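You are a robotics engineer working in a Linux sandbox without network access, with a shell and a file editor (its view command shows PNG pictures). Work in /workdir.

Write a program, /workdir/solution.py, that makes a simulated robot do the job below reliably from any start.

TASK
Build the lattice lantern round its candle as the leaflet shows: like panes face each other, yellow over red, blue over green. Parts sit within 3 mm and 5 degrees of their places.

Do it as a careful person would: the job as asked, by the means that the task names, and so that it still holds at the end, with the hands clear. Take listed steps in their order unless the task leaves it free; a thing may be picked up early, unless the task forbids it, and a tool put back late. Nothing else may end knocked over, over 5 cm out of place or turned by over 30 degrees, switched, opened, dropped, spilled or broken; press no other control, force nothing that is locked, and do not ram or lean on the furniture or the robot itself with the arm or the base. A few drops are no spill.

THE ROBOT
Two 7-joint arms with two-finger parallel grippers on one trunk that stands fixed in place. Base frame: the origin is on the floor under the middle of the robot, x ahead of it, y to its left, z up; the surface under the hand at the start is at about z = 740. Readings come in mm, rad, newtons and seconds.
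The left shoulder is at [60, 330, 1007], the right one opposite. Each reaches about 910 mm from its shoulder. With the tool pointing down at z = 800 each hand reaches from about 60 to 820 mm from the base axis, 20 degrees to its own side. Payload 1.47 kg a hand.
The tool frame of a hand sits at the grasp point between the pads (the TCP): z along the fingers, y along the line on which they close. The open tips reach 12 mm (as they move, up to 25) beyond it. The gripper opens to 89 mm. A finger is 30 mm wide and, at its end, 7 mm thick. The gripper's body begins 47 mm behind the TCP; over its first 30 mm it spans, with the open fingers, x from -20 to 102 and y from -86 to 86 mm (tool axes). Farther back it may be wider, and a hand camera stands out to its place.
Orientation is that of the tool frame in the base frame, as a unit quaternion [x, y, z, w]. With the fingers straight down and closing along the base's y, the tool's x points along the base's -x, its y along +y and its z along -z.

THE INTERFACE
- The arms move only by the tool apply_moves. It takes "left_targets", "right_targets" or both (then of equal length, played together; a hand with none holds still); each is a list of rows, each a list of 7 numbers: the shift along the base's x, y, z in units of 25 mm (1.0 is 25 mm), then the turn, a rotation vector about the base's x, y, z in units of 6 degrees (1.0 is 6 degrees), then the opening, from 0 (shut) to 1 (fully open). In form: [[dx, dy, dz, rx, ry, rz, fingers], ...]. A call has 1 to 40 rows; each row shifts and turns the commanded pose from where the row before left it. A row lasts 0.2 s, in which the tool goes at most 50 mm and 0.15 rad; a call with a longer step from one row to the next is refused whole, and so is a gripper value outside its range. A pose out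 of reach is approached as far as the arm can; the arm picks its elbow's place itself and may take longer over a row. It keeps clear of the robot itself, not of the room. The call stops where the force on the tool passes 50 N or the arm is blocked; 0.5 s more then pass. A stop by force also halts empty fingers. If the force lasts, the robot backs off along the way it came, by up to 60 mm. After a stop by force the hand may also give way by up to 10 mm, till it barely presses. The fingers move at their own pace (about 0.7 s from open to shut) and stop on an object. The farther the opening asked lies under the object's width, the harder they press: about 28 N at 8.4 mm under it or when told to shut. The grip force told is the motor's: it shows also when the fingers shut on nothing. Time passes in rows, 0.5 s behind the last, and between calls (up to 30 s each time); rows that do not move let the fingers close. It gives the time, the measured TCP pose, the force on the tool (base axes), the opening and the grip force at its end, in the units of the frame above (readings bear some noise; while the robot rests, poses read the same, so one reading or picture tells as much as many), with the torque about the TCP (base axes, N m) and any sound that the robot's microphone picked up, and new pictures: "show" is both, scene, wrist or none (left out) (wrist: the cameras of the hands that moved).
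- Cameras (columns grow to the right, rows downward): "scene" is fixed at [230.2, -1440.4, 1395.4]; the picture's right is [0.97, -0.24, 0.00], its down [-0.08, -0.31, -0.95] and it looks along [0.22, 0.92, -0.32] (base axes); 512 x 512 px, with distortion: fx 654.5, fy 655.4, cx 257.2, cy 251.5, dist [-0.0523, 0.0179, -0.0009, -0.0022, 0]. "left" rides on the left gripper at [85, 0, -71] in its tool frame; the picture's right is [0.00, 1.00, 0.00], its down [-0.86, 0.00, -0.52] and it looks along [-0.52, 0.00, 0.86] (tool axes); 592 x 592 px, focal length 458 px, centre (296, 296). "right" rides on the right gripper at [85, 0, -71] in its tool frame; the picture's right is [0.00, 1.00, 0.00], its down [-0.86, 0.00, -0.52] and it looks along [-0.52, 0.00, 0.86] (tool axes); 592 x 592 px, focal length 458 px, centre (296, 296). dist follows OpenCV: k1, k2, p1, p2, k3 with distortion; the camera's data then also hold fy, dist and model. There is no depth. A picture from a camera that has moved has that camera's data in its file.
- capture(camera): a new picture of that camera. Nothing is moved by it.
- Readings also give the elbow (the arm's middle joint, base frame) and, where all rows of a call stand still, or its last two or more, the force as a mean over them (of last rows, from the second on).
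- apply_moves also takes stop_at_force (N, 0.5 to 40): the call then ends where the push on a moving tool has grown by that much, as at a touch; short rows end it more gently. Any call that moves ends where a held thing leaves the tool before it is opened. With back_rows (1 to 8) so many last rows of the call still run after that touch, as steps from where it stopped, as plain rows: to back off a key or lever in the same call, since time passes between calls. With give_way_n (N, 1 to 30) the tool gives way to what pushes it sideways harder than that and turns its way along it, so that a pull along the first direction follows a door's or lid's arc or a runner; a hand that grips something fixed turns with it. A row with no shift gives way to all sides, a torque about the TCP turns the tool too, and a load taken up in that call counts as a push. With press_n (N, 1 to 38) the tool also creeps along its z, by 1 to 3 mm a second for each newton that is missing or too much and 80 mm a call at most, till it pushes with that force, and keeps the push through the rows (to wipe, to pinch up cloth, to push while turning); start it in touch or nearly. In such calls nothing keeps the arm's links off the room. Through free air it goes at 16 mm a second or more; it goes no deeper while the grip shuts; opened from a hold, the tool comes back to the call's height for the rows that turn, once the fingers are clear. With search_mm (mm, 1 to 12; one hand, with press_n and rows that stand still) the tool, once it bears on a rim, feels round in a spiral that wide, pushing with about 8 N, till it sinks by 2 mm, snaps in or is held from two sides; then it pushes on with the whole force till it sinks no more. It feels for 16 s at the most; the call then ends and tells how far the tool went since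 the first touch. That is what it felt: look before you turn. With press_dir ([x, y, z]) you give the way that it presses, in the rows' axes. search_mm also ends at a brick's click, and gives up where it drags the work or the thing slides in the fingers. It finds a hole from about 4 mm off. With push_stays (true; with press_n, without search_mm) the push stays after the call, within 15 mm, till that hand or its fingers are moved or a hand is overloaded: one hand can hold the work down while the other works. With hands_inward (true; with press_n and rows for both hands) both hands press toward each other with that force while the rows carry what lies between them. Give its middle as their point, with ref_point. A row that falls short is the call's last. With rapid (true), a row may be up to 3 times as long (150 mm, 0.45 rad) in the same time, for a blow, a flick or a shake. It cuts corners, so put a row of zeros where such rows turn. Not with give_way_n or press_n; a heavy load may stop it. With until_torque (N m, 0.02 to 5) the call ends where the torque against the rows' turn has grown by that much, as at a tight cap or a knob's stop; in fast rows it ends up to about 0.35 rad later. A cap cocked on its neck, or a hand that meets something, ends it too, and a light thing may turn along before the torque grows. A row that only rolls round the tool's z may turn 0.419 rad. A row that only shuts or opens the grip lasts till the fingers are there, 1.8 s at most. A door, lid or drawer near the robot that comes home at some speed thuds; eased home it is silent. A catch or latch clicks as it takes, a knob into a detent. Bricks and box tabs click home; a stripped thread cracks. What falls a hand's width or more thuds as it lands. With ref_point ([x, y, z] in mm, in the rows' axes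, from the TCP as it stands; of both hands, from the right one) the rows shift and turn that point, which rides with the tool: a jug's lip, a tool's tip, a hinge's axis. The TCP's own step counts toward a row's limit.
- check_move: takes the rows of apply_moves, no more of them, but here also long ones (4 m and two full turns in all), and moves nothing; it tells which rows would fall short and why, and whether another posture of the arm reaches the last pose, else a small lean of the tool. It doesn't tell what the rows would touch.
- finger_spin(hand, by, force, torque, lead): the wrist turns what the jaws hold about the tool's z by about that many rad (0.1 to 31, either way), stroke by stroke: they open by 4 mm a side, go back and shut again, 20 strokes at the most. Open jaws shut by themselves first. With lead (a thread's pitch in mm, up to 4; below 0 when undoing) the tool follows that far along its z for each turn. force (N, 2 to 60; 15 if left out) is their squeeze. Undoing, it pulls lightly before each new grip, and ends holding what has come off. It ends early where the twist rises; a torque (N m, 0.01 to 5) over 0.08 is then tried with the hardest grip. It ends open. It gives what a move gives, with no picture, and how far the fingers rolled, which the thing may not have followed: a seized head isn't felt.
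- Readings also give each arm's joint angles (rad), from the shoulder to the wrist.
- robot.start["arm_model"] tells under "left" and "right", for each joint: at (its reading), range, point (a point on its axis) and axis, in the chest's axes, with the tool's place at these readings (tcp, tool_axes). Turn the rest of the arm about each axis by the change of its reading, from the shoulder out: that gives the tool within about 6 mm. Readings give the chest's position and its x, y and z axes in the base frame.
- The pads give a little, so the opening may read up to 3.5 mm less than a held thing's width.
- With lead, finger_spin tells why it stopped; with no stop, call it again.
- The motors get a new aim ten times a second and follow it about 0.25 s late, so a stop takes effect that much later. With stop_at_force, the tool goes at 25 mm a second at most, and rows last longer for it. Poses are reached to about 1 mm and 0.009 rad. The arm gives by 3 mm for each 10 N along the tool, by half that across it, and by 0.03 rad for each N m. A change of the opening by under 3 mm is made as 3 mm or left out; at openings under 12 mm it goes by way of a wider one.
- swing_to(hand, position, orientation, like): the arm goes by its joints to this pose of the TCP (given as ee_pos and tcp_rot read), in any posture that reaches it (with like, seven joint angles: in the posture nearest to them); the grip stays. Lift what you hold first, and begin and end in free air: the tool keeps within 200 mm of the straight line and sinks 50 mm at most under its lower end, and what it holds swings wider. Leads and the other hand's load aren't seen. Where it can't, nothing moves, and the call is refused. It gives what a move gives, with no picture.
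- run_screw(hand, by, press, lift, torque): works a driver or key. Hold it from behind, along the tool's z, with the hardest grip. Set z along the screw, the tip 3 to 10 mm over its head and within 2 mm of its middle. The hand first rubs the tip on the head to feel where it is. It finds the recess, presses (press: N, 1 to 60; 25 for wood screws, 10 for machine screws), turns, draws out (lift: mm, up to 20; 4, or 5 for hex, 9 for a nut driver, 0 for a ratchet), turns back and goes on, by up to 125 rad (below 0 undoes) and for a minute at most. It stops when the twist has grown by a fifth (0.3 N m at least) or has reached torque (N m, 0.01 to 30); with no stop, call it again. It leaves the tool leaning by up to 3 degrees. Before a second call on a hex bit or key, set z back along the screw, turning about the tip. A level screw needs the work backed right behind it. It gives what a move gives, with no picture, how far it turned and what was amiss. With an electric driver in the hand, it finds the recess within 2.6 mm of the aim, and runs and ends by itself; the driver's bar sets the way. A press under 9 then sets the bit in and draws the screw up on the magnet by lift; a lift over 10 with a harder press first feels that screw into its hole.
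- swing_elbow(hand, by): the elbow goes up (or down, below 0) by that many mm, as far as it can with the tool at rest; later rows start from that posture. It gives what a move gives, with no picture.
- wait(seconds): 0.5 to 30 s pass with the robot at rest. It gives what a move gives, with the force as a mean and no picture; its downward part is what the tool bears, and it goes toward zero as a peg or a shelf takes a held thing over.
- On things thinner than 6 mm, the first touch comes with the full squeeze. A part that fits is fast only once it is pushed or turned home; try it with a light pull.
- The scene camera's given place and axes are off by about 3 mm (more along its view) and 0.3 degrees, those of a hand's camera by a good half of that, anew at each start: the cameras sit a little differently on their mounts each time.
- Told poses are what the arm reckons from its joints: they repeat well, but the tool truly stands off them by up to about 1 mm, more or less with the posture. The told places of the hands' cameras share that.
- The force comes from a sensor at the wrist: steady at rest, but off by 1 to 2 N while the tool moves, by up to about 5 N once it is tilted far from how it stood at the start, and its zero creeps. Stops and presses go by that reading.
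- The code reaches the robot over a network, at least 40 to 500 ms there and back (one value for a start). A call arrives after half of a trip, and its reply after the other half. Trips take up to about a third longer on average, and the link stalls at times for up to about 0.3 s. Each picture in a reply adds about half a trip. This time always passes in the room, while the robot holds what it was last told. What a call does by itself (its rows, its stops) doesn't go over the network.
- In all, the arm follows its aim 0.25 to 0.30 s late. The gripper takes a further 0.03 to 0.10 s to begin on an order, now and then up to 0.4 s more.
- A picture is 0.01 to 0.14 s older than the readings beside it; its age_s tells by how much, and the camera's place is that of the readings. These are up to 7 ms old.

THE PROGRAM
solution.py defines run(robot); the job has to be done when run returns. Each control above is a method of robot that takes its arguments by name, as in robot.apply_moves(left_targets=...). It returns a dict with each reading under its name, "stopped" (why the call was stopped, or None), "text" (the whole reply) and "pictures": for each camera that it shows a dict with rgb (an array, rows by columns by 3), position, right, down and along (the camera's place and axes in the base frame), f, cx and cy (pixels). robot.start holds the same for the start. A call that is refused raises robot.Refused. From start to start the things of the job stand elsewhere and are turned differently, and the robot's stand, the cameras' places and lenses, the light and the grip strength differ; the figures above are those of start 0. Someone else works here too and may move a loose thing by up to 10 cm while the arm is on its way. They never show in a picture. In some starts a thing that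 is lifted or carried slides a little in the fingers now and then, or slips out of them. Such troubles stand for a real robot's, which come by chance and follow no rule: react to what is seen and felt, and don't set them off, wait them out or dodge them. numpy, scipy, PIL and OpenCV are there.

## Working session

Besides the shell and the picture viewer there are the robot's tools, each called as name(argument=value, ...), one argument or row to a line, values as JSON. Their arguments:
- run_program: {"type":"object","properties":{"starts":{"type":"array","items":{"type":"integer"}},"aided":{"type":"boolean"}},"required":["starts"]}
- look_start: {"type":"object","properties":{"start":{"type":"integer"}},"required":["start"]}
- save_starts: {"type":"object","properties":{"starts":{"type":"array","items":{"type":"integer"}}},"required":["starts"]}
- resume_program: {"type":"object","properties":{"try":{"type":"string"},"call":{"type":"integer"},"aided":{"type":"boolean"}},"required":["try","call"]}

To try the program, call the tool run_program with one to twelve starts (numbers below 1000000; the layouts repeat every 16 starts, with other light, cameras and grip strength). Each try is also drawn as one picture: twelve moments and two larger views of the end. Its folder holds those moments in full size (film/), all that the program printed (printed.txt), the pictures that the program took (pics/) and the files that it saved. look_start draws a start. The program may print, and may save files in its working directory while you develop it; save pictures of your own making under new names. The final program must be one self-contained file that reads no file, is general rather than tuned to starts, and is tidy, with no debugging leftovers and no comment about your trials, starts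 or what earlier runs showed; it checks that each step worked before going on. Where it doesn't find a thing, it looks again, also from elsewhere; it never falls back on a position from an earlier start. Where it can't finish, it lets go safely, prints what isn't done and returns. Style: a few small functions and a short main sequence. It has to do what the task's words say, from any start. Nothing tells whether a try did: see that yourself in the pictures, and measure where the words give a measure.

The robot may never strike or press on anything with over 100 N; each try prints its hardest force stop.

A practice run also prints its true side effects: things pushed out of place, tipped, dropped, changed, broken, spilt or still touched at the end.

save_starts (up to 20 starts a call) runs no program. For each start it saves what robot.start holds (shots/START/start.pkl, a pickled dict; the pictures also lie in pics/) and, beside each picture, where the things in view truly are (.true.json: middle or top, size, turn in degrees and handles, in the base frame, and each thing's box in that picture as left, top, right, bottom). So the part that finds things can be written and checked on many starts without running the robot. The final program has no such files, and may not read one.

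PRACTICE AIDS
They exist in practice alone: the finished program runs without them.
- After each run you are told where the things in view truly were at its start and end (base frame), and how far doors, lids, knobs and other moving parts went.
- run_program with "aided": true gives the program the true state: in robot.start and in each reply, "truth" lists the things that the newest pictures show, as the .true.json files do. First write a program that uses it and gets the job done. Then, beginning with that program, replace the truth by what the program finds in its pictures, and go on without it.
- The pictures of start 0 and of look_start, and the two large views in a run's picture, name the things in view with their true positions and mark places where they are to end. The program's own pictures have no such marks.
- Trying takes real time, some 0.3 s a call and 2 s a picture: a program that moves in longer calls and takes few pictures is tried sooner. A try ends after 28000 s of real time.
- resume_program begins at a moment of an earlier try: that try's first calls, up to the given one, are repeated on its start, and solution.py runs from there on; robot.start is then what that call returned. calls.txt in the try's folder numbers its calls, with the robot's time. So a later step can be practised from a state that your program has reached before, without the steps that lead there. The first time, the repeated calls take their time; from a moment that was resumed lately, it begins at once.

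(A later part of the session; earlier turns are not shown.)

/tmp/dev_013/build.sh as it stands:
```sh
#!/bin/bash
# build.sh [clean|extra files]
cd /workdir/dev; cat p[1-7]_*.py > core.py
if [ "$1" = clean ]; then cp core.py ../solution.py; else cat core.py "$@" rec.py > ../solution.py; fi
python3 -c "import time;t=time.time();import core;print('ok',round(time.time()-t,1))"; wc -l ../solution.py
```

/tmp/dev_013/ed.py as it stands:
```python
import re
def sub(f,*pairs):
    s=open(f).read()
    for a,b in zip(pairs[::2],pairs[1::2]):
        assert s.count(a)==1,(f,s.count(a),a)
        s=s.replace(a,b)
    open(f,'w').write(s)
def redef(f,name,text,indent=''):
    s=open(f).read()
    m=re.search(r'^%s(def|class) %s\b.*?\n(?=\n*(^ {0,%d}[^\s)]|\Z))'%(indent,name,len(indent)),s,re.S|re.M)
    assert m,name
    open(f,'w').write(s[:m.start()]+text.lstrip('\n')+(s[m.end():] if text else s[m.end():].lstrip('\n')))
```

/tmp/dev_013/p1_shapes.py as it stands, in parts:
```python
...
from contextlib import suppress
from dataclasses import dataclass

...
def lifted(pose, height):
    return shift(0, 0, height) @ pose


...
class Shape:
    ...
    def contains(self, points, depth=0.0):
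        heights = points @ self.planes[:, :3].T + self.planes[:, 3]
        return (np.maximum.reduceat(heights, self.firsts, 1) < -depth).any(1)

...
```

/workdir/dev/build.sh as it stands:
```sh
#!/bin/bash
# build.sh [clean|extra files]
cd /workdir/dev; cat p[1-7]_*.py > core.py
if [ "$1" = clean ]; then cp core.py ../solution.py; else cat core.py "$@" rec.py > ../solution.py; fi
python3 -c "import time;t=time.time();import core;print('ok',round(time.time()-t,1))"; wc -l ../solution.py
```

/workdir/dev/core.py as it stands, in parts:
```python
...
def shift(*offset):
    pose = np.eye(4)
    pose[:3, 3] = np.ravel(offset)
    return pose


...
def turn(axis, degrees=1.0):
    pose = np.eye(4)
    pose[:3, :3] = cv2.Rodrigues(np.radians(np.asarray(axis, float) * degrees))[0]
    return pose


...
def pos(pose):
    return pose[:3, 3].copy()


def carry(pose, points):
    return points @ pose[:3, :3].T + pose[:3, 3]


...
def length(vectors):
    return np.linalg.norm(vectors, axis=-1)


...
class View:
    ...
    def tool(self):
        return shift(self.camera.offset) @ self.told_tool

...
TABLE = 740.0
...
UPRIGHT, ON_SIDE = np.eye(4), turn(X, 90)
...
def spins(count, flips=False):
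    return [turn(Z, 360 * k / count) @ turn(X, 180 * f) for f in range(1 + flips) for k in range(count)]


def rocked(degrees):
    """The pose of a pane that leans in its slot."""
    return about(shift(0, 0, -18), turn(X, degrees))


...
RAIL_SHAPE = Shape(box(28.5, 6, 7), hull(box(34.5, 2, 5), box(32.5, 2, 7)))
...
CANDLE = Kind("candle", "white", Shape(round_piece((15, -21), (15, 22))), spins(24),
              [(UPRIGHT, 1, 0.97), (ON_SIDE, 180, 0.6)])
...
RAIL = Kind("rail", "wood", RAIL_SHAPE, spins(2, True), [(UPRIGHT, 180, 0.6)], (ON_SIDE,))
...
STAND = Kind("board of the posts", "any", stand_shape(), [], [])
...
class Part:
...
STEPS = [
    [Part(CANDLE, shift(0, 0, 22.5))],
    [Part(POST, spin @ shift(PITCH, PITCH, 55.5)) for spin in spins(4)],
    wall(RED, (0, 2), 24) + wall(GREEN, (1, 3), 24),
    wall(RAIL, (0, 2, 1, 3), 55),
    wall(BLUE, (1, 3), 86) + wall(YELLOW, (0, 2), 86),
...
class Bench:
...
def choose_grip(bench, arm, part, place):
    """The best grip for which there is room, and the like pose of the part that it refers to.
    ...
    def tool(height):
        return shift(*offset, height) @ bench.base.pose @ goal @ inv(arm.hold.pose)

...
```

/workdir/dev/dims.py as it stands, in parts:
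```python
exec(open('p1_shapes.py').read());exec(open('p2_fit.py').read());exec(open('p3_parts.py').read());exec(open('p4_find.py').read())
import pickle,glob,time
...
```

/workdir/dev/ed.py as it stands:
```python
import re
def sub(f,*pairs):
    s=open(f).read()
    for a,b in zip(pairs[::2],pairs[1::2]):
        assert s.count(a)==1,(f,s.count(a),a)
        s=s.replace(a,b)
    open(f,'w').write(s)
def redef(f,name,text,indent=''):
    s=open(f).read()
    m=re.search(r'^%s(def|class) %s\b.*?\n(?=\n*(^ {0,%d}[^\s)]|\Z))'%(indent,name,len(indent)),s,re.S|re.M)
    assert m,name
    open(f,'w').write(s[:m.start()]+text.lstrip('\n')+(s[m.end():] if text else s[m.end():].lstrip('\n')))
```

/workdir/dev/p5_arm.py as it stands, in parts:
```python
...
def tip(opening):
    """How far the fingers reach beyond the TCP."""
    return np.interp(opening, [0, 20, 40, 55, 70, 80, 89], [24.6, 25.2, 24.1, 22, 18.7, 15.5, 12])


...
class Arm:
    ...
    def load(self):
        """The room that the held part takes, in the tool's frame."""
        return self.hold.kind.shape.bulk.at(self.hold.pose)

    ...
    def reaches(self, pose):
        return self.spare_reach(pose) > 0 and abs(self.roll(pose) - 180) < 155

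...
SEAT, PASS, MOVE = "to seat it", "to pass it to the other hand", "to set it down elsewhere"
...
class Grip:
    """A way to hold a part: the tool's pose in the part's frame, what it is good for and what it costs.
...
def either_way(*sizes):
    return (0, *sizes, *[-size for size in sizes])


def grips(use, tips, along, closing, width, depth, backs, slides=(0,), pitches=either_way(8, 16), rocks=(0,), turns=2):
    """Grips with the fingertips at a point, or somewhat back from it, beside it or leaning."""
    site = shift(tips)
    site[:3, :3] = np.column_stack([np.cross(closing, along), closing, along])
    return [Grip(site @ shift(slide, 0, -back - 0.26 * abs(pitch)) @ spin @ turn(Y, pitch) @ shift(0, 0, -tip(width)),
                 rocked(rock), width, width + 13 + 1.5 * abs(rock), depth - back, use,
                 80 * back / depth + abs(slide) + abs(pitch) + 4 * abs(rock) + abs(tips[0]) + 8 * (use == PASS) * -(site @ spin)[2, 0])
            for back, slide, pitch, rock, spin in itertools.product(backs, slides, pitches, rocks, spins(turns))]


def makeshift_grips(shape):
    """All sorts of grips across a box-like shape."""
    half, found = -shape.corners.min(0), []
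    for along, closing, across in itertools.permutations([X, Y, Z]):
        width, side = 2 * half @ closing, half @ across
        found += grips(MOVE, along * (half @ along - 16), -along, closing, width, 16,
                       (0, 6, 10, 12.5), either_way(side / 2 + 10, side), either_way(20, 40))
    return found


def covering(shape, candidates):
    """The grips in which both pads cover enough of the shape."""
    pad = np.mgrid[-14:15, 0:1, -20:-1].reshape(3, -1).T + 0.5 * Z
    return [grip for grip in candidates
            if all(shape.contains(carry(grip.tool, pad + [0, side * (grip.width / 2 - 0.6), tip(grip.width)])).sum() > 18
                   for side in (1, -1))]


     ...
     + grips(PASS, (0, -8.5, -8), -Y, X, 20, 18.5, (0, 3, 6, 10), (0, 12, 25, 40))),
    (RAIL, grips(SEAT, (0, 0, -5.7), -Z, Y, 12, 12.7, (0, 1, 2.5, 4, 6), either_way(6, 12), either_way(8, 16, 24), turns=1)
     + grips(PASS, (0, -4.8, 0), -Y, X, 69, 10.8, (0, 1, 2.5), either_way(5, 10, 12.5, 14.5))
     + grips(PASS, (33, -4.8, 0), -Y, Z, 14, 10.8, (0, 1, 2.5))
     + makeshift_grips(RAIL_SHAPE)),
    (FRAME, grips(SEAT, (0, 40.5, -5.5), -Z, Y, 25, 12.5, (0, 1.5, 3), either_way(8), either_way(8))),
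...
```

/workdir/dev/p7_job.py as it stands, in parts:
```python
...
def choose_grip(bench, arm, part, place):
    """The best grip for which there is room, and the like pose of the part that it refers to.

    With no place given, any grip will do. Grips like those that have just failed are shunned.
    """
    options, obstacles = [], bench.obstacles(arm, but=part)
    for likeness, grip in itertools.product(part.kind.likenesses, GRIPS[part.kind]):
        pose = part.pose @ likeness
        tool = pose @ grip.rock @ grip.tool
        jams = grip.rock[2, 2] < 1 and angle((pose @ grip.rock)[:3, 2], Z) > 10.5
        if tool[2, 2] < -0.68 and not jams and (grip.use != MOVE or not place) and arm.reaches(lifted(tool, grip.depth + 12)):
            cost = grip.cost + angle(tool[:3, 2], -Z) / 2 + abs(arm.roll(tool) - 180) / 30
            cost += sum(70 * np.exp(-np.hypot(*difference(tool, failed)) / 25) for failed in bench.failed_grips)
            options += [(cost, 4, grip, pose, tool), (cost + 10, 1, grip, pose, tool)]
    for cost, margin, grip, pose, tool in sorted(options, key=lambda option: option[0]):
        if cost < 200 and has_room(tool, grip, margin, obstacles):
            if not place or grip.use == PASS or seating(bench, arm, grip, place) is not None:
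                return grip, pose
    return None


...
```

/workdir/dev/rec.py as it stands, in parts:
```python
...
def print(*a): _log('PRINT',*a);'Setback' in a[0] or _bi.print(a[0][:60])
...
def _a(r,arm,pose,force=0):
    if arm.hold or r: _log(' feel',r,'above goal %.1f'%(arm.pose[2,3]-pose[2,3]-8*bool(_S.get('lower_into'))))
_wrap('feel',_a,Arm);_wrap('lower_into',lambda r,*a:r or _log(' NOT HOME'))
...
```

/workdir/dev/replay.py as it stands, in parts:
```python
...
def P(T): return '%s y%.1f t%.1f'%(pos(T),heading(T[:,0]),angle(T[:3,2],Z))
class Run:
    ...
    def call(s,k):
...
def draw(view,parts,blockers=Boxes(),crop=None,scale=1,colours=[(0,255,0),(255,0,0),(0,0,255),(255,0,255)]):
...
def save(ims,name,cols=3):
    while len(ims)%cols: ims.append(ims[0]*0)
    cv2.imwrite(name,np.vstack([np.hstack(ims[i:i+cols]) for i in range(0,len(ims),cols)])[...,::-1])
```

```bash
cd /workdir/dev && cat replay.py && cat > t20.py <<'E'
from replay import *
import glob,collections,os
D=collections.defaultdict(list)
for d in sorted(glob.glob('../runs/016_*')+glob.glob('../runs/014_*')):
    r=pickle.load(open(d+'/rec.pkl','rb'));prev=None
    for c in r['calls']:
        if c[0]=='measure': prev=c
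        if c[0]=='last' and prev:
            v=r['views'][c[2][0][0][1]];T=v['tool'];name=c[2][1][1]
            e=pos(c[2][2])-pos(prev[2][4])
            if length(e)<3: D[name].append(T[:3,:3].T@e)
for k,v in D.items():
    v=np.array(v);print(k,len(v),v.mean(0).round(2).tolist(),v.std(0).round(2).tolist())
E
python3 t20.py
```

```text
import os,sys,glob,pickle,types
os.environ['OPENBLAS_NUM_THREADS']='1'
sys.path.insert(0,'/workdir/dev')
from core import *
import core
np.set_printoptions(suppress=True,precision=1,linewidth=200)
KINDS={k.name:k for k in [BASE,CANDLE,POST,RAIL,FRAME,ROOF,STAND,RACK,*PANES]}
def P(T): return '%s y%.1f t%.1f'%(pos(T),heading(T[:,0]),angle(T[:3,2],Z))
class Run:
    def __init__(s,d):
        s.d=d=glob.glob('/workdir/runs/'+d)[0]
        r=pickle.load(open(d+'/rec.pkl','rb'));s.vs=r['views'];s.calls=r['calls']
        s.cams={k:types.SimpleNamespace(told_mount=v[0],mount=v[1],table_tint=v[2],offset=v[3] if v[3] is not None and np.ndim(v[3])==1 else np.zeros(3),side=k) for k,v in r['cams'].items()}
        s.pics=sorted([p for p in glob.glob(d+'/pics/*.png')+glob.glob(d+'/pics/*.jpg') if not os.path.basename(p).startswith('000')],key=lambda p:int(os.path.basename(p).split('_')[0]))
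    def view(s,i,hands=None):
        m=s.vs[i];cam=s.cams[m['side']];T=m['tool']@cam.told_mount
        pic=dict(rgb=cv2.imread(s.pics[i])[...,::-1].copy(),position=pos(T),right=T[:3,0],down=T[:3,1],along=T[:3,2],f=m['focal'],cx=m['centre'][0]+.5,cy=m['centre'][1]+.5)
        v=View(pic,cam,hands if hands is not None else hand_bulk(88.8,88.8).at(m['tool']));v.idx=i;return v
    def dec(s,a):
        if isinstance(a,tuple):
            if a[0]=='V': return s.view(a[1],s.dec(a[2]))
            if a[0]=='B': return Boxes(*[np.float64(x) for x in a[1:]])
            if a[0]=='K': return KINDS[a[1]]
            if a[0]=='P': return Part(KINDS[a[1]],a[2].copy())
        if isinstance(a,list): return [s.dec(b) for b in a]
        return a
    def call(s,k):
        name,n,args,st,truth=s.calls[k]
        b=Bench.__new__(Bench)
        for key in st:
            if key=='boards':
                B=s.dec(st[key]);b.board_poses={}
                for K,i,cx in((STAND,0,-112),(RACK,5,-62))[:len(B.middles)]:
                    F=shift(B.middles[i]);F[:3,:3]=B.axes[i].T;b.board_poses[K]=F@shift(-cx,0,-5)
            elif key=='board_poses': b.board_poses={KINDS[k]:v for k,v in st[key].items()}
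            else: setattr(b,key,s.dec(st[key]))
        b.failed_grips=[]
        places=[p for step in STEPS for p in step]
        b.seated=[min((q for q in places if q.kind is p.kind),key=lambda q:length(pos(q.pose)-pos(p.pose))) for p in b.seated]
        b.likely=np.ones(MAP_SIZE[::-1],np.float32)
        s.truth=truth
        rb=types.SimpleNamespace(start=pickle.load(open('/workdir/shots/0/start.pkl','rb')));b.arms=[Arm(rb,'left'),Arm(rb,'right')]
        for a in b.arms: a.pose=a.down_at(a.shoulder+[300,70*a.sign,70],250)
        return b,s.dec(args)
def draw(view,parts,blockers=Boxes(),crop=None,scale=1,colours=[(0,255,0),(255,0,0),(0,0,255),(255,0,255)]):
    im=cv2.resize(view.rgb,None,fx=scale,fy=scale,interpolation=cv2.INTER_CUBIC)
    for j,group in enumerate(parts):
        for p in (group if isinstance(group,list) else [group]):
            t=Trace(view,p.kind.shape,p.kind.colour,inv(view.pose)@p.pose,(blockers(p) if callable(blockers) else blockers)+view.hands,2)
            for o in t.origins: cv2.circle(im,tuple(np.int32(np.round((o+.5)*scale-.5)).tolist()),1,colours[j%4],-1)
    if crop is not None:
        c=np.int32(view.project(np.array([crop[0]]))[0]*scale);h=int(crop[1]*scale)
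        im=cv2.getRectSubPix(im,(2*h,2*h),(float(c[0]),float(c[1])))
    return im
def save(ims,name,cols=3):
    while len(ims)%cols: ims.append(ims[0]*0)
    cv2.imwrite(name,np.vstack([np.hstack(ims[i:i+cols]) for i in range(0,len(ims),cols)])[...,::-1])
base 14 [-0.27, -0.05, -0.01] [0.21, 0.18, 0.05]
candle 37 [-0.25, -0.01, 0.01] [0.62, 0.21, 0.08]
post 113 [0.0, -0.03, 0.0] [0.25, 0.16, 0.02]
red pane 52 [-0.1, 0.04, 0.26] [0.25, 0.9, 0.31]
green pane 45 [0.02, -0.14, 0.24] [0.29, 0.59, 0.33]
rail 151 [-0.34, -0.02, -0.01] [0.37, 0.26, 0.06]
blue pane 53 [-0.07, -0.05, -0.02] [0.37, 0.27, 0.36]
yellow pane 47 [-0.07, -0.26, -0.33] [0.28, 1.04, 0.37]
top frame 29 [-0.3, -0.04, -0.05] [0.29, 0.28, 0.03]
roof 27 [-0.05, 0.04, -0.02] [0.21, 0.26, 0.02]
```

```bash
cd /workdir && for d in runs/014_* runs/016_*; do echo -n "$d "; awk '/===== candle/,/===== post/' $d/out.txt | grep -E "measure|last look|feel|place|grasped" | sed -E 's/^ *[0-9]+ +[0-9]+ +//; s/#[0-9]+ //; s/candle//; s/ t[0-9.]+ (d[0-9.]+ )?s[0-9.]+//; s/cost.*roll/roll/; s/above goal//' | tr '\n' ' ' | sed -E 's/ +/ /g' | rev | cut -c1-230 | rev; echo; done
```

```text
runs/014_start17 
runs/014_start18 
runs/014_start19 
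runs/014_start20 
runs/014_start21 
runs/014_start22 
runs/014_start23 
runs/014_start25 
runs/014_start26 
runs/014_start28 
runs/014_start30 
runs/014_start31 
runs/016_start112 
runs/016_start113 
runs/016_start114 
runs/016_start115 
runs/016_start116 
runs/016_start117 
runs/016_start118 
runs/016_start120 
runs/016_start121 
runs/016_start123 
runs/016_start125 
runs/016_start126 bash: rev: command not found
bash: rev: command not found
bash: rev: command not found
bash: rev: command not found
bash: rev: command not found
bash: rev: command not found
bash: rev: command not found
bash: rev: command not found
bash: rev: command not found
bash: rev: command not found
bash: rev: command not found
bash: rev: command not found
bash: rev: command not found
bash: rev: command not found
bash: rev: command not found
bash: rev: command not found
bash: rev: command not found
bash: rev: command not found
bash: rev: command not found
bash: rev: command not found
bash: rev: command not found
bash: rev: command not found
bash: rev: command not found
bash: rev: command not found
bash: rev: command not found
bash: rev: command not found
bash: rev: command not found
bash: rev: command not found
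bash: rev: command not found
bash: rev: command not found
bash: rev: command not found
bash: rev: command not found
bash: rev: command not found
bash: rev: command not found
bash: rev: command not found
bash: rev: command not found
bash: rev: command not found
bash: rev: command not found
bash: rev: command not found
bash: rev: command not found
bash: rev: command not found
bash: rev: command not found
bash: rev: command not found
bash: rev: command not found
bash: rev: command not found
bash: rev: command not found
bash: rev: command not found
bash: rev: command not found
```

```bash
cd /workdir/dev && cat > t21.py <<'E'
from replay import *
ims=[]
for d in ['016_start113','016_start114']:
    r=Run(d);b,(views,kind,starts,bl,pose)=r.call(5);b2,(v2,k2,p2,bl2)=r.call(6)
    ims+=[draw(views[0],[Part(kind,pose)],crop=(pos(pose),100),scale=2),draw(v2[0],[Part(kind,pose),Part(kind,p2)],crop=(pos(pose),100),scale=2)]
    b3,(v,k,h)=r.call(9);ims.append(draw(v,[Part(kind,v.tool@h),b3.base],crop=(pos(v.tool@h),200),scale=1))
save(ims,'o.png')
E
python3 t21.py
```

```text
(no output)
```

View /workdir/dev/o.png

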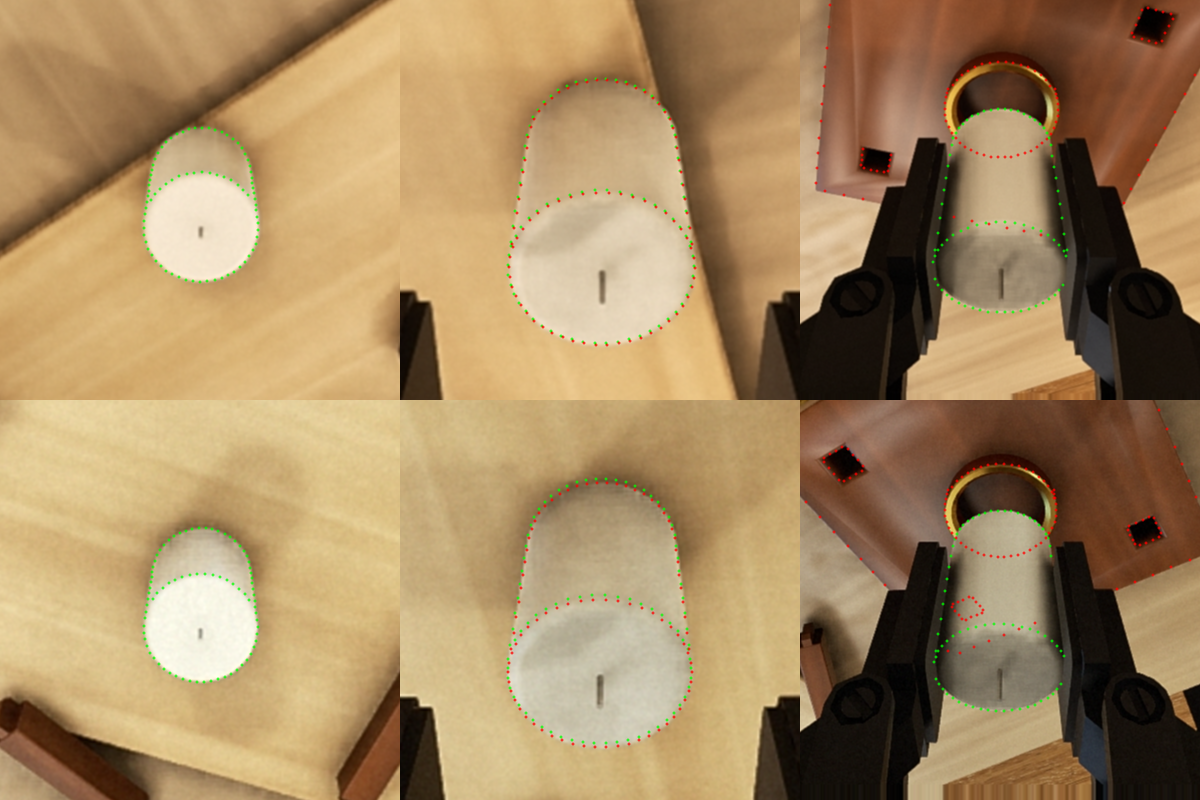

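```bash
cd /workdir && for d in runs/014_* runs/016_*; do echo -n "${d#runs/} "; awk '/===== candle/,/===== post/' $d/out.txt | grep -E "feel|place|grasped" | sed -E 's/^ *[0-9]+ +[0-9]+ +//; s/#[0-9]+ //; s/candle//; s/ t[0-9.]+ (d[0-9.]+ )?s[0-9.]+//; s/cost.*roll/roll/; s/above goal//;s/grasped//' | tr '\n' ' ' | sed -E 's/ +/ /g' | tail -c 150; echo; done
```

```text
014_start17  left op 29.9 roll 166 feel True -0.7 
014_start18  left op 29.9 roll 177 feel True 0.1 
014_start19 o into its place. feel True 8.0 left op 29.6 roll 33 PRINT Setback: the does not go into its place. feel True 8.3 left op 29.6 roll 331 feel True 0.6 
014_start20  left op 29.6 roll 176 left op 30.0 roll 173 right op 29.6 roll 125 feel True -0.7 
014_start21  left op 29.6 roll 189 feel True 0.2 
014_start22  left op 29.3 roll 269 right op 29.7 roll 224 feel True -0.4 
014_start23  left op 30.0 roll 184 left op 30.0 roll 94 feel True 0.2 
014_start25  left op 29.7 roll 114 right op 30.0 roll 175 feel True 0.4 
014_start26  left op 30.0 roll 32 feel True 0.0 
014_start28  left op 29.4 roll 168 left op 29.4 roll 258 feel True -0.9 
014_start30  left op 29.7 roll 56 feel True 0.8 
014_start31  left op 30.1 roll 181 feel True -0.4 
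016_start112  left op 30.0 roll 191 right op 29.6 roll 220 feel True 0.0 place [-0.8 -0.1 -0.5] 0.0 
016_start113  left op 30.0 roll 168 feel True 6.0 feel True -0.1 place [ 0.5 -0.4 -0. ] 0.1 
016_start114  left op 29.6 roll 179 feel True 6.0 feel True 5.7 feel True 7.9 feel True -0.2 place [-0.7 -0.5 -0.5] 0.1 
016_start115  left op 29.9 roll 38 feel True 0.3 place [-0. -0.5 -0.3] 0.4 
016_start116  left op 29.1 roll 174 right op 30.0 roll 174 feel True -0.2 place [-0. -0. -0.5] 0.0 
016_start117  left op 29.4 roll 208 feel True -0.2 place [ 0.3 0. -0.1] 0.4 
016_start118  left op 29.6 roll 262 right op 29.6 roll 190 feel True -0.4 place [ 0.8 0.2 -0.2] 0.1 
016_start120  left op 29.5 roll 184 feel True 0.4 place [-0.2 0.5 -0.3] 0.2 
016_start121  left op 29.7 roll 115 right op 29.7 roll 187 feel True -0.1 place [0.1 0.8 0.3] 0.0 
016_start123  left op 30.1 roll 182 feel True -0.6 place [ 0.6 -0.3 -0.3] 0.3 
016_start125  left op 29.5 roll 149 feel True -0.3 place [ 0.1 0.6 -0.1] 0.4 
016_start126  left op 29.6 roll 28 feel True 0.2 place [-0. 0.3 -0.4] 0.1 
```

```bash
cd /workdir && awk '/===== candle/,/===== post/' runs/014_start19/out.txt | cut -c1-210 | head -40; cat runs/015_start19/printed.txt | tail -15 | cut -c1-250
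```

```text
  98   219 ===== candle [ 0.   0.  22.5]
 108   242  measure #5 candle [678.5 286.8 771.9] y0.2 t0.0 d1.3 s0.74 
 113   250  last look #6 [679.4 287.5 771.9] y30.1 t0.0 s0.49 
 116   257  grasped left op 30.0 cost 16 depth 30.0 use seat lean 16 roll 38
 118   261  weight 0.1 candle
 118   261 REFUSED swing_to {'position': [582.89, -9.45, 963.84], 'orientation': [0.95, 0.27, -0.13, 0.04], 'like': [0.48, 0.71, 0.0, 1.06, 0.0, 1.37, 1.03]} it found no way there; nothing moved
 118   261 PRINT Setback: the candle does not go into its place.
 121   269   ! apply l [670.8 283.9 791.7] F [-0.8 -1.   0.4] op 30.0 []
 121   269  feel True above goal 8.0
 124   275  put down [679.4 287.5 771.9] y30.1 t0.0
 163   342 parts #7 19 base [601.2  -0.  768.2] y31.2 t0.0 top(534,-376,757|0) roo(594,394,757|13) pos(726,182,819|0) pos(726,294,818|0) pos(726,238,819|0) pos(725,350,817|0) can(679,287,773|0) blu(640,-276,774
 163   342 ===== candle [ 0.   0.  22.5]
 173   375  measure #8 candle [678.8 287.  772.1] y0.4 t0.0 d0.9 s0.73 
 178   383  last look #9 [679.2 287.1 772.2] y30.4 t0.0 s0.47 
 181   389  grasped left op 30.0 cost 16 depth 30.0 use seat lean 16 roll 39
 183   394  weight 0.8 candle
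 183   394 REFUSED swing_to {'position': [583.35, -9.18, 963.84], 'orientation': [0.95, 0.27, -0.13, 0.04], 'like': [0.48, 0.72, 0.0, 1.06, 0.0, 1.37, 1.02]} it found no way there; nothing moved
 183   394 PRINT Setback: the candle does not go into its place.
 186   402   ! apply l [671.  283.4 792. ] F [-0.7 -0.9  0.4] op 30.0 []
 186   402  feel True above goal 8.0
 189   408  put down [679.2 287.1 772.2] y30.4 t0.0
 228   471 parts #10 19 base [601.1  -0.1 768.2] y31.2 t0.0 top(534,-377,757|0) roo(594,394,757|13) pos(726,182,819|0) pos(726,238,819|0) pos(726,294,819|0) pos(724,350,812|0) can(680,287,773|0) blu(640,-275,77
 228   471 ===== candle [ 0.   0.  22.5]
 238   504  measure #11 candle [679.2 286.8 771.9] y10.3 t0.0 d1.2 s0.73 
 243   513  last look #12 [679.8 287.  772. ] y25.3 t0.0 s0.51 
 246   519  grasped left op 29.6 cost 16 depth 30.0 use seat lean 16 roll 33
 248   523  weight 1.0 candle
 248   523 REFUSED swing_to {'position': [583.26, -9.22, 963.84], 'orientation': [0.95, 0.27, -0.13, 0.04], 'like': [0.48, 0.72, 0.0, 1.06, 0.0, 1.37, 1.02]} it found no way there; nothing moved
 248   523 PRINT Setback: the candle does not go into its place.
 251   531   ! apply l [670.9 283.5 792.1] F [-1.4 -0.8  0.6] op 29.6 []
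 251   531  feel True above goal 8.3
 254   537  put down [679.8 287.  772. ] y25.3 t0.0
 293   605 parts #13 19 base [601.1  -0.  768.2] y31.4 t0.0 top(534,-377,757|0) roo(594,394,757|14) pos(726,187,821|3) pos(724,239,821|0) pos(725,350,817|0) pos(725,294,820|0) can(680,287,773|0) blu(639,-276,77
 293   605 ===== candle [ 0.   0.  22.5]
 303   651  measure #14 candle [679.6 286.4 772. ] y0.0 t0.0 d1.3 s0.73 
 308   664  last look #15 [680.5 286.2 772. ] y-30.0 t0.0 s0.58 
 311   670  grasped left op 29.6 cost 16 depth 30.0 use seat lean 16 roll 331
 313   674  weight 0.7 candle
 316   678  held #16 [ 0.6 -0.1 -0.6] [ 0.1  0.7 -0. ] s0.35 
 316   678  lantern #17 True [ 0.2  0.1 -0. ] [ 0.  -0.  -0.2] [0.78] ERR [4.3 1.1 0.7] 0 tilt0
left [670.7, 283.5, 963.0] [-0.258, 0.956, 0.036, 0.133] [0.042, 0.325, 0.098, 1.705, -0.253, 0.908, -2.347] 30.0 21.3
right [358.2, -399.2, 1078.4] [0.749, -0.663, 0.001, -0.003] [-0.243, -0.588, 0.009, 2.253, 0.009, 1.473, 1.211] 88.8 0.1
[582.7, -9.0, 964.0] [0.431, 0.686, 0.089, 1.077, 0.185, 1.508, 1.037] 266.3
[439.9, 229.9, 1076.9] [0.297, -0.288, -0.033, 2.019, -0.009, 1.412, -0.696] 269.3
[583.2, -9.6, 963.9] [0.421, 0.696, 0.11, 1.063, 0.169, 1.517, 1.044] 272.4
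```

View /workdir/runs/016_start121/film.png

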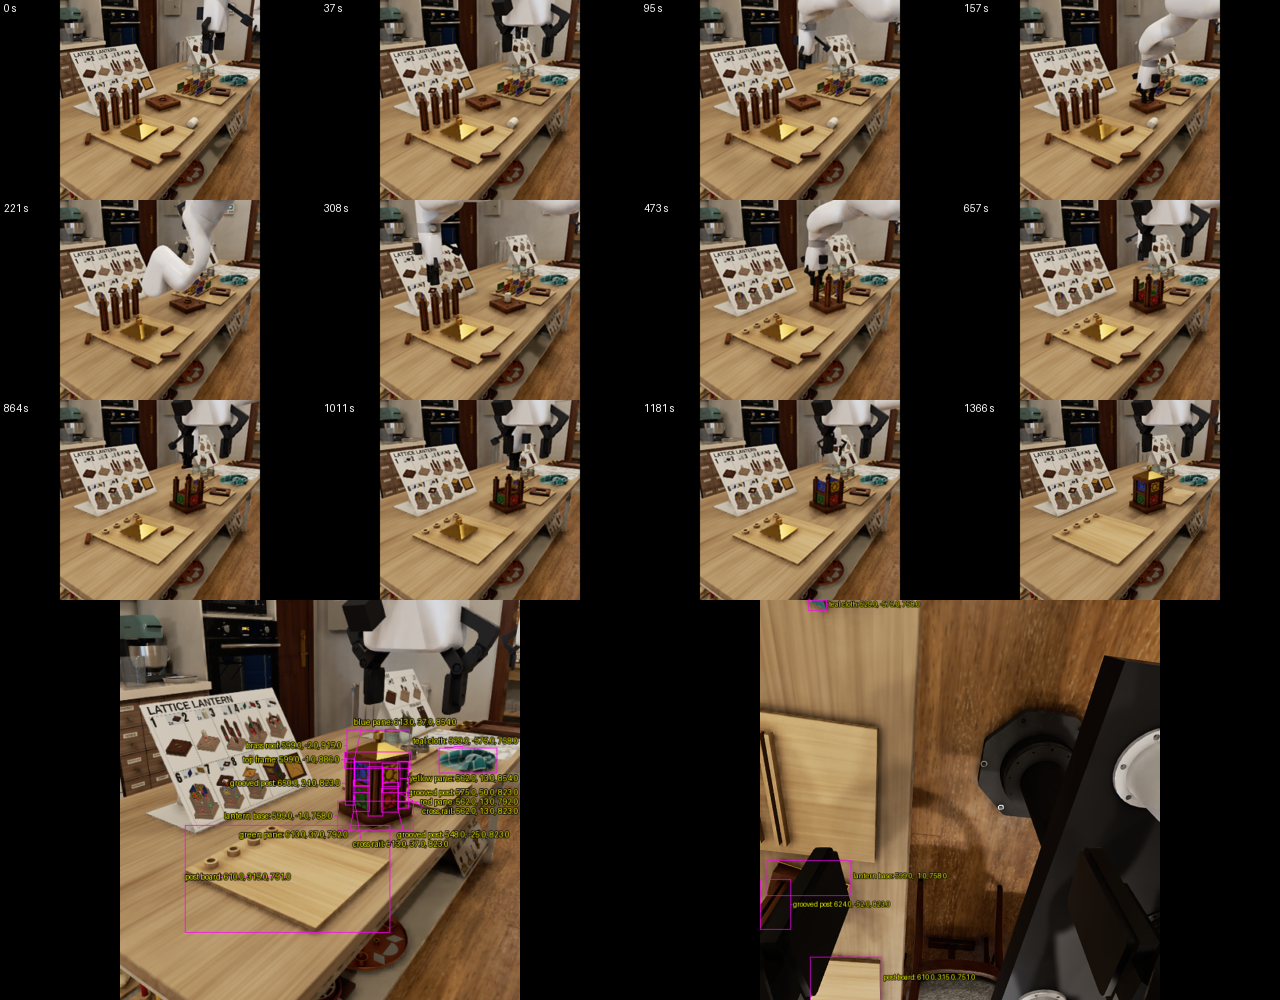

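```bash
cd /workdir/dev && awk 'length>120{print FILENAME":"FNR": "length}' p[1-7]_*.py; python3 -m pyflakes core.py 2>&1 | head; grep -n -i -E "start [0-9]|trial|earlier|debug" core.py | head; grep -h -E "REFUSED|PRINT|  ! " ../runs/016_*/out.txt | grep -v "\[\]$" | cut -c1-260 | head -50
```

```text
p5_arm.py:209: 135
p5_arm.py:227: 121
p5_arm.py:241: 123
p7_job.py:73: 126
python3.13: No module named pyflakes
 825  1322 PRINT The lantern is built.
 542   886 PRINT Setback: the rail has moved.
 880  1403 PRINT The lantern is built.
 844  1286 PRINT The lantern is built.
  85   186   ! apply r [605.    2.3 805.7] F [ 0.   0.3 -0.3] op 0.0 ['stopped in row 7 (right hand): the held thing left the tool; the commanded pose is now the measured one']
 118   245 REFUSED swing_to {'position': [586.68, -10.07, 964.84], 'orientation': [0.95, 0.26, -0.13, 0.04], 'like': [0.48, 0.71, 0.0, 1.06, 0.0, 1.37, 1.02]} it found no way there; nothing moved
 757  1323 PRINT Setback: the top frame has moved.
 816  1420   ! apply r [ 548.7 -238.9  797.2] F [ 0.2  0.1 -0.3] op 0.0 ['stopped in row 4 (right hand): the held thing left the tool; the commanded pose is now the measured one']
 816  1420 PRINT Setback: the right arm stopped short (stopped in row 4 (right hand): the held thing left the tool; the commanded pose is now the measured one).
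 955  1632 PRINT The lantern is built.
 372   714   ! apply r [ 523.8 -157.6  890. ] F [-0.2  0.2 -0.1] op 0.0 ['stopped in row 4 (right hand): the held thing left the tool; the commanded pose is now the measured one']
 372   714 PRINT Setback: the right arm stopped short (stopped in row 4 (right hand): the held thing left the tool; the commanded pose is now the measured one).
 566  1074 PRINT Setback: the rail has moved.
 667  1262   ! apply l [379.4 310.1 852.3] F [-1.3  0.3 -0.6] op 21.6 ['stopped in row 4 (left hand): the held thing left the tool; the commanded pose is now the measured one']
 667  1262 PRINT Setback: the left arm stopped short (stopped in row 4 (left hand): the held thing left the tool; the commanded pose is now the measured one).
 839  1572   ! apply r [ 603.8 -158.3  976.8] F [ 0.4  0.  -0.4] op 0.0 ['heard: thud', 'stopped in row 8 (right hand): the held thing left the tool; the commanded pose is now the measured one']
 839  1572 PRINT Setback: the right arm stopped short (stopped in row 8 (right hand): the held thing left the tool; the commanded pose is now the measured one).
1103  2036 PRINT The lantern is built.
 544   890 PRINT Setback: the fingers did not shut on the rail.
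 892  1414 PRINT The lantern is built.
 595   980 PRINT Setback: the rail has moved.
 906  1433 PRINT The lantern is built.
 794  1267 PRINT The lantern is built.
 880  1361 PRINT The lantern is built.
 849  1352 PRINT The lantern is built.
 751  1163 PRINT The lantern is built.
 367   629   ! apply r [ 519.5 -312.3  837.6] F [-0.3 -0.2  0. ] op 0.0 ['stopped in row 1 (right hand): the held thing left the tool; the commanded pose is now the measured one']
 367   629 PRINT Setback: the right arm stopped short (stopped in row 1 (right hand): the held thing left the tool; the commanded pose is now the measured one).
 633  1049   ! apply l [562.1 151.2 869. ] F [ 0.2  0.3 -0.5] op 0.0 ['stopped in row 5 (left hand): the held thing left the tool; the commanded pose is now the measured one']
 633  1049 PRINT Setback: the left arm stopped short (stopped in row 5 (left hand): the held thing left the tool; the commanded pose is now the measured one).
 945  1506 PRINT The lantern is built.
```

```bash
cd /workdir/dev && grep -B9 -A14 "did not shut" ../runs/016_start117/out.txt | cut -c1-330; grep -n -o -E "\b[A-Za-z_]+\b" core.py | cut -d: -f2 | sort | uniq -c | awk '$1==1{print $2}' > once.txt; grep -E "^(def|class) |^    def |^[A-Z_, ]+ =" core.py | sed -E 's/^ *(def|class) ([A-Za-z_]+).*/\2/; s/ =.*//' | tr ', ' '\n\n' | grep -F -x -f once.txt
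```

```text
 512   836  lantern #88 True [-0.2 -0.1  0. ] [-0.  0.  0.] [0.62] 
 514   842   ! apply l [497.5 -50.3 844. ] F [-0.5 -0.1  0.3] op 12.1 []
 514   842  feel True above goal 0.6
 516   846 ===== rail [40. -0. 55.]
 516   846  NO GRIP rail [349.3 259.5 747.9] y103.2 t0.0
 527   861  measure #89 rail [349.4 259.5 747.7] y103.0 t0.0 d0.3 s0.76 
 527   861  NO GRIP rail [349.4 259.5 747.7] y103.0 t0.0
 536   874  measure #90 rail [349.3 259.5 747.9] y103.2 t0.0 d0.2 s0.79 
 541   886  last look #91 [349.4 259.8 747.9] y103.2 t0.0 s0.69 
 544   890 PRINT Setback: the fingers did not shut on the rail.
 586   949 parts #92 7 base [511.6 -13.2 768.2] y66.3 t0.0 top(445,-348,757|0) roo(500,376,759|0) blu(611,-332,774|0) blu(535,-219,774|0) yel(575,-221,774|0) yel(652,-333,774|0) rai(350,259,748|0)
 586   949 ===== rail [40. -0. 55.]
 586   949  NO GRIP rail [349.7 259.5 747.6] y102.7 t0.0
 596   971  measure #93 rail [349.7 259.5 747.5] y103.1 t0.0 d0.1 s0.78 
 596   971  NO GRIP rail [349.7 259.5 747.5] y103.1 t0.0
 605   984  measure #94 rail [349.6 259.5 747.5] y103.1 t0.0 d0.1 s0.78 
 610   993  last look #95 [349.8 259.7 747.5] y103.1 t0.0 s0.71 
 613   998  grasped left op 68.8 cost 43 depth 10.0 use set  lean 0 roll 208
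 615  1002  weight -0.2 rail
 618  1010   ! apply l [369.1 457.7 763.7] F [-0.8  0.1  0.1] op 68.8 []
 618  1010  feel True above goal 8.4
 621  1015  put down [380. 460. 747.] y103.1 t0.0
 631  1028  measure #96 rail [380.  460.2 747.8] y103.0 t0.0 d0.9 s0.81 
 636  1036  last look #97 [380.2 460.2 747.8] y-77.0 t0.0 s0.80 
__add__
run
```

```bash
cd /workdir/dev && sed -n '540,548p' ../runs/016_start117/calls.txt | cut -c1-400; cat > t21.py <<'E'
from replay import *
ims=[]
r=Run('016_start117')
for k in (91,95):
    b,(v2,kind,p2,bl2)=r.call(k)
    part=[p for p in b.loose if p.kind is RAIL][0]
    g,pose=choose_grip(b,b.arms[0],part,None);print(g.cost,g.width,g.opening,g.depth,pos(g.tool),g.tool[:3,:3].round(2).tolist(),P(v2[0].tool))
    ims+=[draw(v2[0],[Part(kind,p2)])]
save(ims,'o.png',2)
E
python3 t21.py
```

```text
540 886.0 s apply_moves
541 886.1 s capture
542 887.5 s apply_moves
543 888.8 s apply_moves
544 890.1 s apply_moves
545 891.4 s apply_moves
546 893.9 s apply_moves
547 897.3 s swing_to
548 898.8 s apply_moves
62.5 12.0 25.0 3.5 [ 0.   0.  28.5] [[-1.0, 0.0, 0.0], [0.0, 1.0, 0.0], [0.0, 0.0, -1.0]] [349.6 259.7 802. ] y-76.9 t180.0
43.0 69.0 82.0 10 [ 0.  13.  15.9] [[0.0, -1.0, 0.0], [-1.0, -0.0, 0.0], [0.0, 0.0, -1.0]] [337.3 256.8 795.4] y13.1 t180.0
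```

View /workdir/dev/o.png

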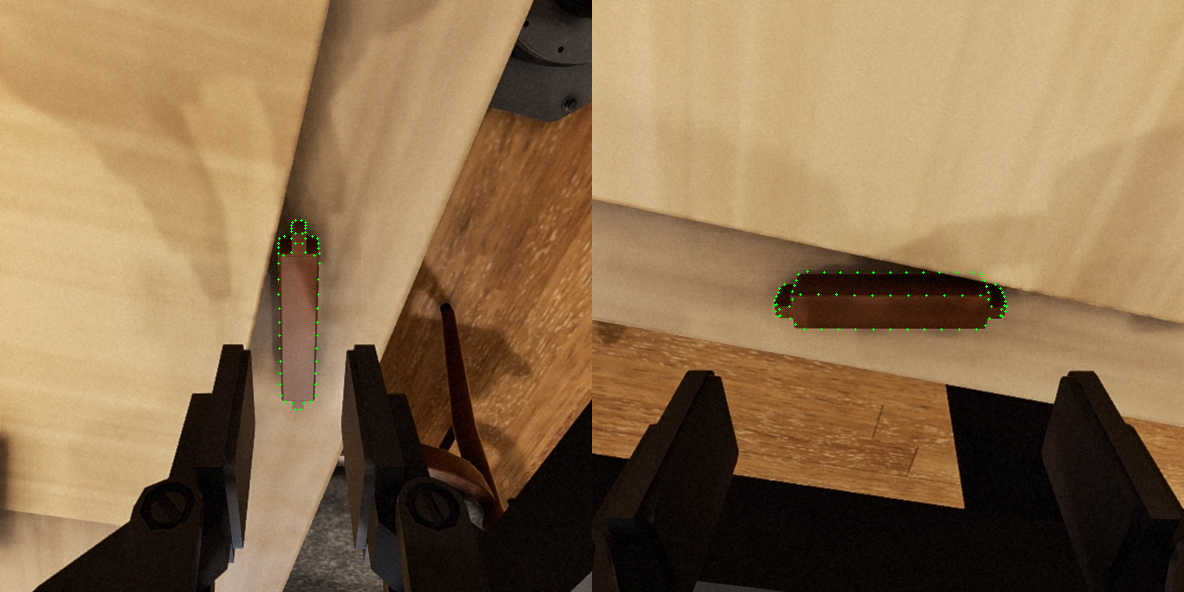

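```bash
cd /workdir && grep -H -A1 "grasped" runs/01[46]_*/out.txt | grep -A1 -E "depth [0-7]\.[0-9] use (set |pass|seat)" | grep -v "^--" | grep -v "op 3[6-9]" | sed -E 's#runs/##; s#/out.txt.##' | cut -c1-140 | grep -v "feel False"; grep -H "did not shut\|met something" runs/01[46]_*/out.txt | cut -c1-150; grep -H "use set " runs/01[46]_*/out.txt | grep -v "op 3[6-9]" | sed -E 's#runs/##; s#/out.txt.##' | cut -c1-140
```

```text
014_start17 976  1602  grasped right op 68.8 cost 36 depth 3.2 use pass lean 0 roll 199
014_start17 978  1605  weight 0.2 yellow pane
014_start21 600   931  grasped right op 68.8 cost 20 depth 4.7 use pass lean 27 roll 195
014_start21 602   935  weight 0.2 red pane
014_start221061  1874  grasped right op 68.9 cost 36 depth 3.2 use pass lean 0 roll 188
014_start221063  1878  weight 0.6 yellow pane
014_start221175  2078  grasped right op 68.9 cost 36 depth 3.2 use pass lean 0 roll 174
014_start221177  2082  weight 0.3 yellow pane
014_start26 583   947  grasped right op 68.9 cost 36 depth 3.2 use pass lean 0 roll 149
014_start26 585   950  weight 0.2 red pane
014_start261047  1687  grasped right op 68.9 cost 36 depth 3.2 use pass lean 13 roll 165
014_start261049  1691  weight 0.5 blue pane
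014_start28 493   846  grasped right op 68.8 cost 20 depth 4.7 use pass lean 27 roll 209
014_start28 495   850  weight 0.7 red pane
016_start116 896  1681  grasped right op 68.8 cost 36 depth 3.2 use pass lean 0 roll 192
016_start116 898  1686  weight 0.4 blue pane
runs/016_start117/out.txt: 544   890 PRINT Setback: the fingers did not shut on the rail.
014_start19 868  1671  grasped left op 68.8 cost 43 depth 10.0 use set  lean 0 roll 111
014_start20 865  1614  grasped left op 68.9 cost 30 depth 10.0 use set  lean 0 roll 205
014_start21 761  1182  grasped right op 68.8 cost 0 depth 16.0 use set  lean 0 roll 181
014_start21 805  1251  grasped right op 68.8 cost 0 depth 16.0 use set  lean 9 roll 179
014_start21 840  1306  grasped right op 68.8 cost 0 depth 16.0 use set  lean 0 roll 181
014_start21 922  1433  grasped right op 68.8 cost 0 depth 16.0 use set  lean 12 roll 176
014_start22 809  1447  grasped left op 68.9 cost 43 depth 10.0 use set  lean 0 roll 257
014_start26 510   830  grasped right op 68.9 cost 11 depth 16.0 use set  lean 32 roll 160
014_start30 904  1683  grasped left op 68.9 cost 43 depth 10.0 use set  lean 0 roll 292
016_start116 665  1259  grasped left op 68.8 cost 36 depth 10.0 use set  lean 0 roll 205
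016_start117 613   998  grasped left op 68.8 cost 43 depth 10.0 use set  lean 0 roll 208
016_start118 572   940  grasped left op 68.8 cost 43 depth 10.0 use set  lean 0 roll 257
016_start123 569   936  grasped left op 68.8 cost 43 depth 10.0 use set  lean 0 roll 192
016_start126 605  1002  grasped left op 68.8 cost 43 depth 10.0 use set  lean 0 roll 293
```

```bash
cd /workdir/dev && cat > t22.py <<'E'
from replay import *
r=Run('016_start117');b,_=r.call(91)
S=b.board_poses[STAND];b.loose=[p for p in b.loose if p.kind is not RAIL]
def ch(c): return '-' if not c else {SEAT:'S',PASS:'P',MOVE:'m' if c[0].depth>5 else '!'}[c[0].use] if c[0].width!=68 else 'k'
for kind,rest,name in [(RAIL,UPRIGHT,'up'),(RAIL,ON_SIDE,'side'),(CANDLE,ON_SIDE,'candle')]:
    print(name)
    for d in (0,2,4,7,10):
        s=''
        for yaw in (0,3,6,9,12,15,18,21,25,30,40,50,60,75,90):
            R=turn(Z,90+yaw)@rest;c=carry(R,kind.shape.corners)
            p=Part(kind,S@shift(-256-d-c[:,0].max(),0,0)@R);p.pose[2,3]=TABLE-c[:,2].min()+.5
            pl=[q for st in STEPS for q in st if q.kind is kind][-1]
            s+=ch(choose_grip(b,b.arms[0],p,pl) or choose_grip(b,b.arms[0],p,None))
        print(d,s,flush=True)
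E
time python3 t22.py
```

```text
up
0 mmm!!!!!SSSSSSS
2 mmmmm!!SSSSSSSS
4 mmmmmmmSSSSSSSS
7 mmmmmSSSSSSSSSS
10 mmmmSSSSSSSSSSS
side
0 PPPPPPPPPPPPPPP
2 PPPPPPPPPPPPPPP
4 PPPPPPPPPPPPPPP
7 PPPPPPPPPPPPPPP
10 PPPPPPPPPPPPPPP
candle
0 PPPPPPPPPPPPPPP
2 PPPPPPPPPPPPPPP
4 PPPPPPPPPPPPPPP
7 PPPPPPPPPPPPPPP
10 PPPPPPPPPPPPPPP
real	1m2.334s
user	1m2.188s
sys	0m0.052s
```

```bash
cd /workdir/dev && cat > e3.py <<'E'
from ed import *
sub('p1_shapes.py','from dataclasses import dataclass','from dataclasses import dataclass, replace')
redef('p5_arm.py','grips','''
def grips(use, tips, along, closing, width, depth, backs, slides=(0,), pitches=either_way(8, 16), rocks=(0,), turns=2):
    """Grips with the fingertips at a point, or somewhat back from it, beside it or leaning."""
    site, found = shift(tips), []
    site[:3, :3] = np.column_stack([np.cross(closing, along), closing, along])
    for back, slide, pitch, rock, spin in itertools.product(backs, slides, pitches, rocks, spins(turns)):
        tool = site @ shift(slide, 0, -back - 0.26 * abs(pitch)) @ spin @ turn(Y, pitch) @ shift(0, 0, -tip(width))
        cost = 80 * back / depth + abs(slide) + abs(pitch) + 4 * abs(rock) + abs(tips[0])
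        if use == PASS:
            cost -= 8 * (site @ spin)[2, 0]
        found.append(Grip(tool, rocked(rock), width, width + 13 + 1.5 * abs(rock), depth - back, use, cost))
    return found
''')
sub('p5_arm.py','''def covering(shape, candidates):''','''def skew_grips():
    """Grips on a rail's ends that are turned a little, for one that stands askew against an edge."""
    return [replace(grip, cost=grip.cost + 40) for skew in (12, -12)
            for grip in grips(MOVE, (0, 0, -4), -Z, carry(turn(Z, skew), X), 68, 11, (0,), either_way(3, 6), (0,))]


def covering(shape, candidates):''',
'''    return [grip for grip in candidates
            if all(shape.contains(carry(grip.tool, pad + [0, side * (grip.width / 2 - 0.6), tip(grip.width)])).sum() > 18
                   for side in (1, -1))]
''','''
    def covered(grip, side):
        return shape.contains(carry(grip.tool, pad + [0, side * (grip.width / 2 - 0.6), tip(grip.width)])).sum()

    return [grip for grip in candidates if min(covered(grip, 1), covered(grip, -1)) > 18]
''',
'''    (RAIL, grips(SEAT, (0, 0, -5.7), -Z, Y, 12, 12.7, (0, 1, 2.5, 4, 6), either_way(6, 12), either_way(8, 16, 24), turns=1)
''','''    (RAIL, grips(SEAT, (0, 0, -5.7), -Z, Y, 12, 12.7, (0, 1, 2.5, 4, 6), either_way(6, 12), either_way(8, 16, 24),
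                 turns=1)
''','+ makeshift_grips(RAIL_SHAPE)),','+ makeshift_grips(RAIL_SHAPE) + skew_grips()),')
sub('p7_job.py','''        if tool[2, 2] < -0.68 and not jams and (grip.use != MOVE or not place) and arm.reaches(lifted(tool, grip.depth + 12)):
''','''        serves = grip.use != MOVE or not place
        if serves and not jams and tool[2, 2] < -0.68 and arm.reaches(lifted(tool, grip.depth + 12)):
''')
E
python3 e3.py && bash build.sh && sed -i "s/,(RAIL,ON_SIDE,'side'),(CANDLE,ON_SIDE,'candle')//" t22.py && python3 t22.py
```

```text
ok 1.1
1712 ../solution.py
up
0 mmm!kk!!SSSSSSS
2 mmmmkkkkSSSSSSS
4 mmmmkkkSSSSSSSS
7 mmmmkSSSSSSSSSS
10 mmmkSSSSSSSSSSS
```

```bash
cd /workdir/dev && python3 - <<'E'
from ed import *
redef('p5_arm.py','skew_grips','''
def skew_grips():
    """Grips on a rail's ends that are turned a little, for one that stands askew against an edge."""
    ways = [carry(turn(Z, skew), X) for skew in (7, -7, 13, -13, 19, -19)]
    return [replace(grip, cost=grip.cost + 38 + 20 * abs(way[1])) for way in ways
            for grip in grips(MOVE, (0, 0, -4), -Z, way, 69 * way[0], 11, (0,), either_way(3, 5, 7, 10), (0,))]
''')
E
bash build.sh; sed -i "s/c\[0\].width!=68/not 60<c[0].width<68.9/" t22.py; python3 t22.py
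```

```text
ok 0.9
1713 ../solution.py
up
0 mmm!!kkkSSSSSSS
2 mmmmmkkkSSSSSSS
4 mmmmkkkSSSSSSSS
7 mmmmmSSSSSSSSSS
10 mmmmSSSSSSSSSSS
```

```bash
cd /workdir/dev && python3 - <<'E'
from ed import *
sub('p5_arm.py','''                       (0, 6, 10, 12.5), either_way(side / 2 + 10, side), either_way(20, 40))
    return found
''','''                       (0, 6, 10, 12.5), either_way(side / 2 + 10, side), either_way(20, 40))
    return [replace(grip, cost=grip.cost + 20 * (grip.depth < 5)) for grip in found]
''','either_way(3, 5, 7, 10), (0,))]','either_way(3, 4.5, 6, 8, 10), (0,))]')
E
bash build.sh; python3 t22.py; cat inject.py
```

```text
ok 0.9
1713 ../solution.py
up
0 mmmkkkkkSSSSSSS
2 mmmmmkkkSSSSSSS
4 mmmmkkkSSSSSSSS
7 mmmmmSSSSSSSSSS
10 mmmmSSSSSSSSSSS

# ---- dev: injected drops
_lift=lift;_done=set();_rng=[]
def lift(bench,arm):
    if not _rng: _rng.append(np.random.default_rng(int(abs(arm.bias[0])*1e6)))
    n=len(bench.seated)
    if n not in _done:
        _done.add(n)
        if _rng[0].random()<(.5 if arm.hold.kind in(ROOF,FRAME) else .25):
            arm.move(lifted(arm.pose,25),step=6);h=_rng[0].uniform(30,150);arm.move(arm.leant(lifted(arm.pose,h),pos(arm.pose)));arm.set_fingers(arm.hold.grip.opening)
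            raise Setback('INJECTED %d'%h)
    _lift(bench,arm)
```

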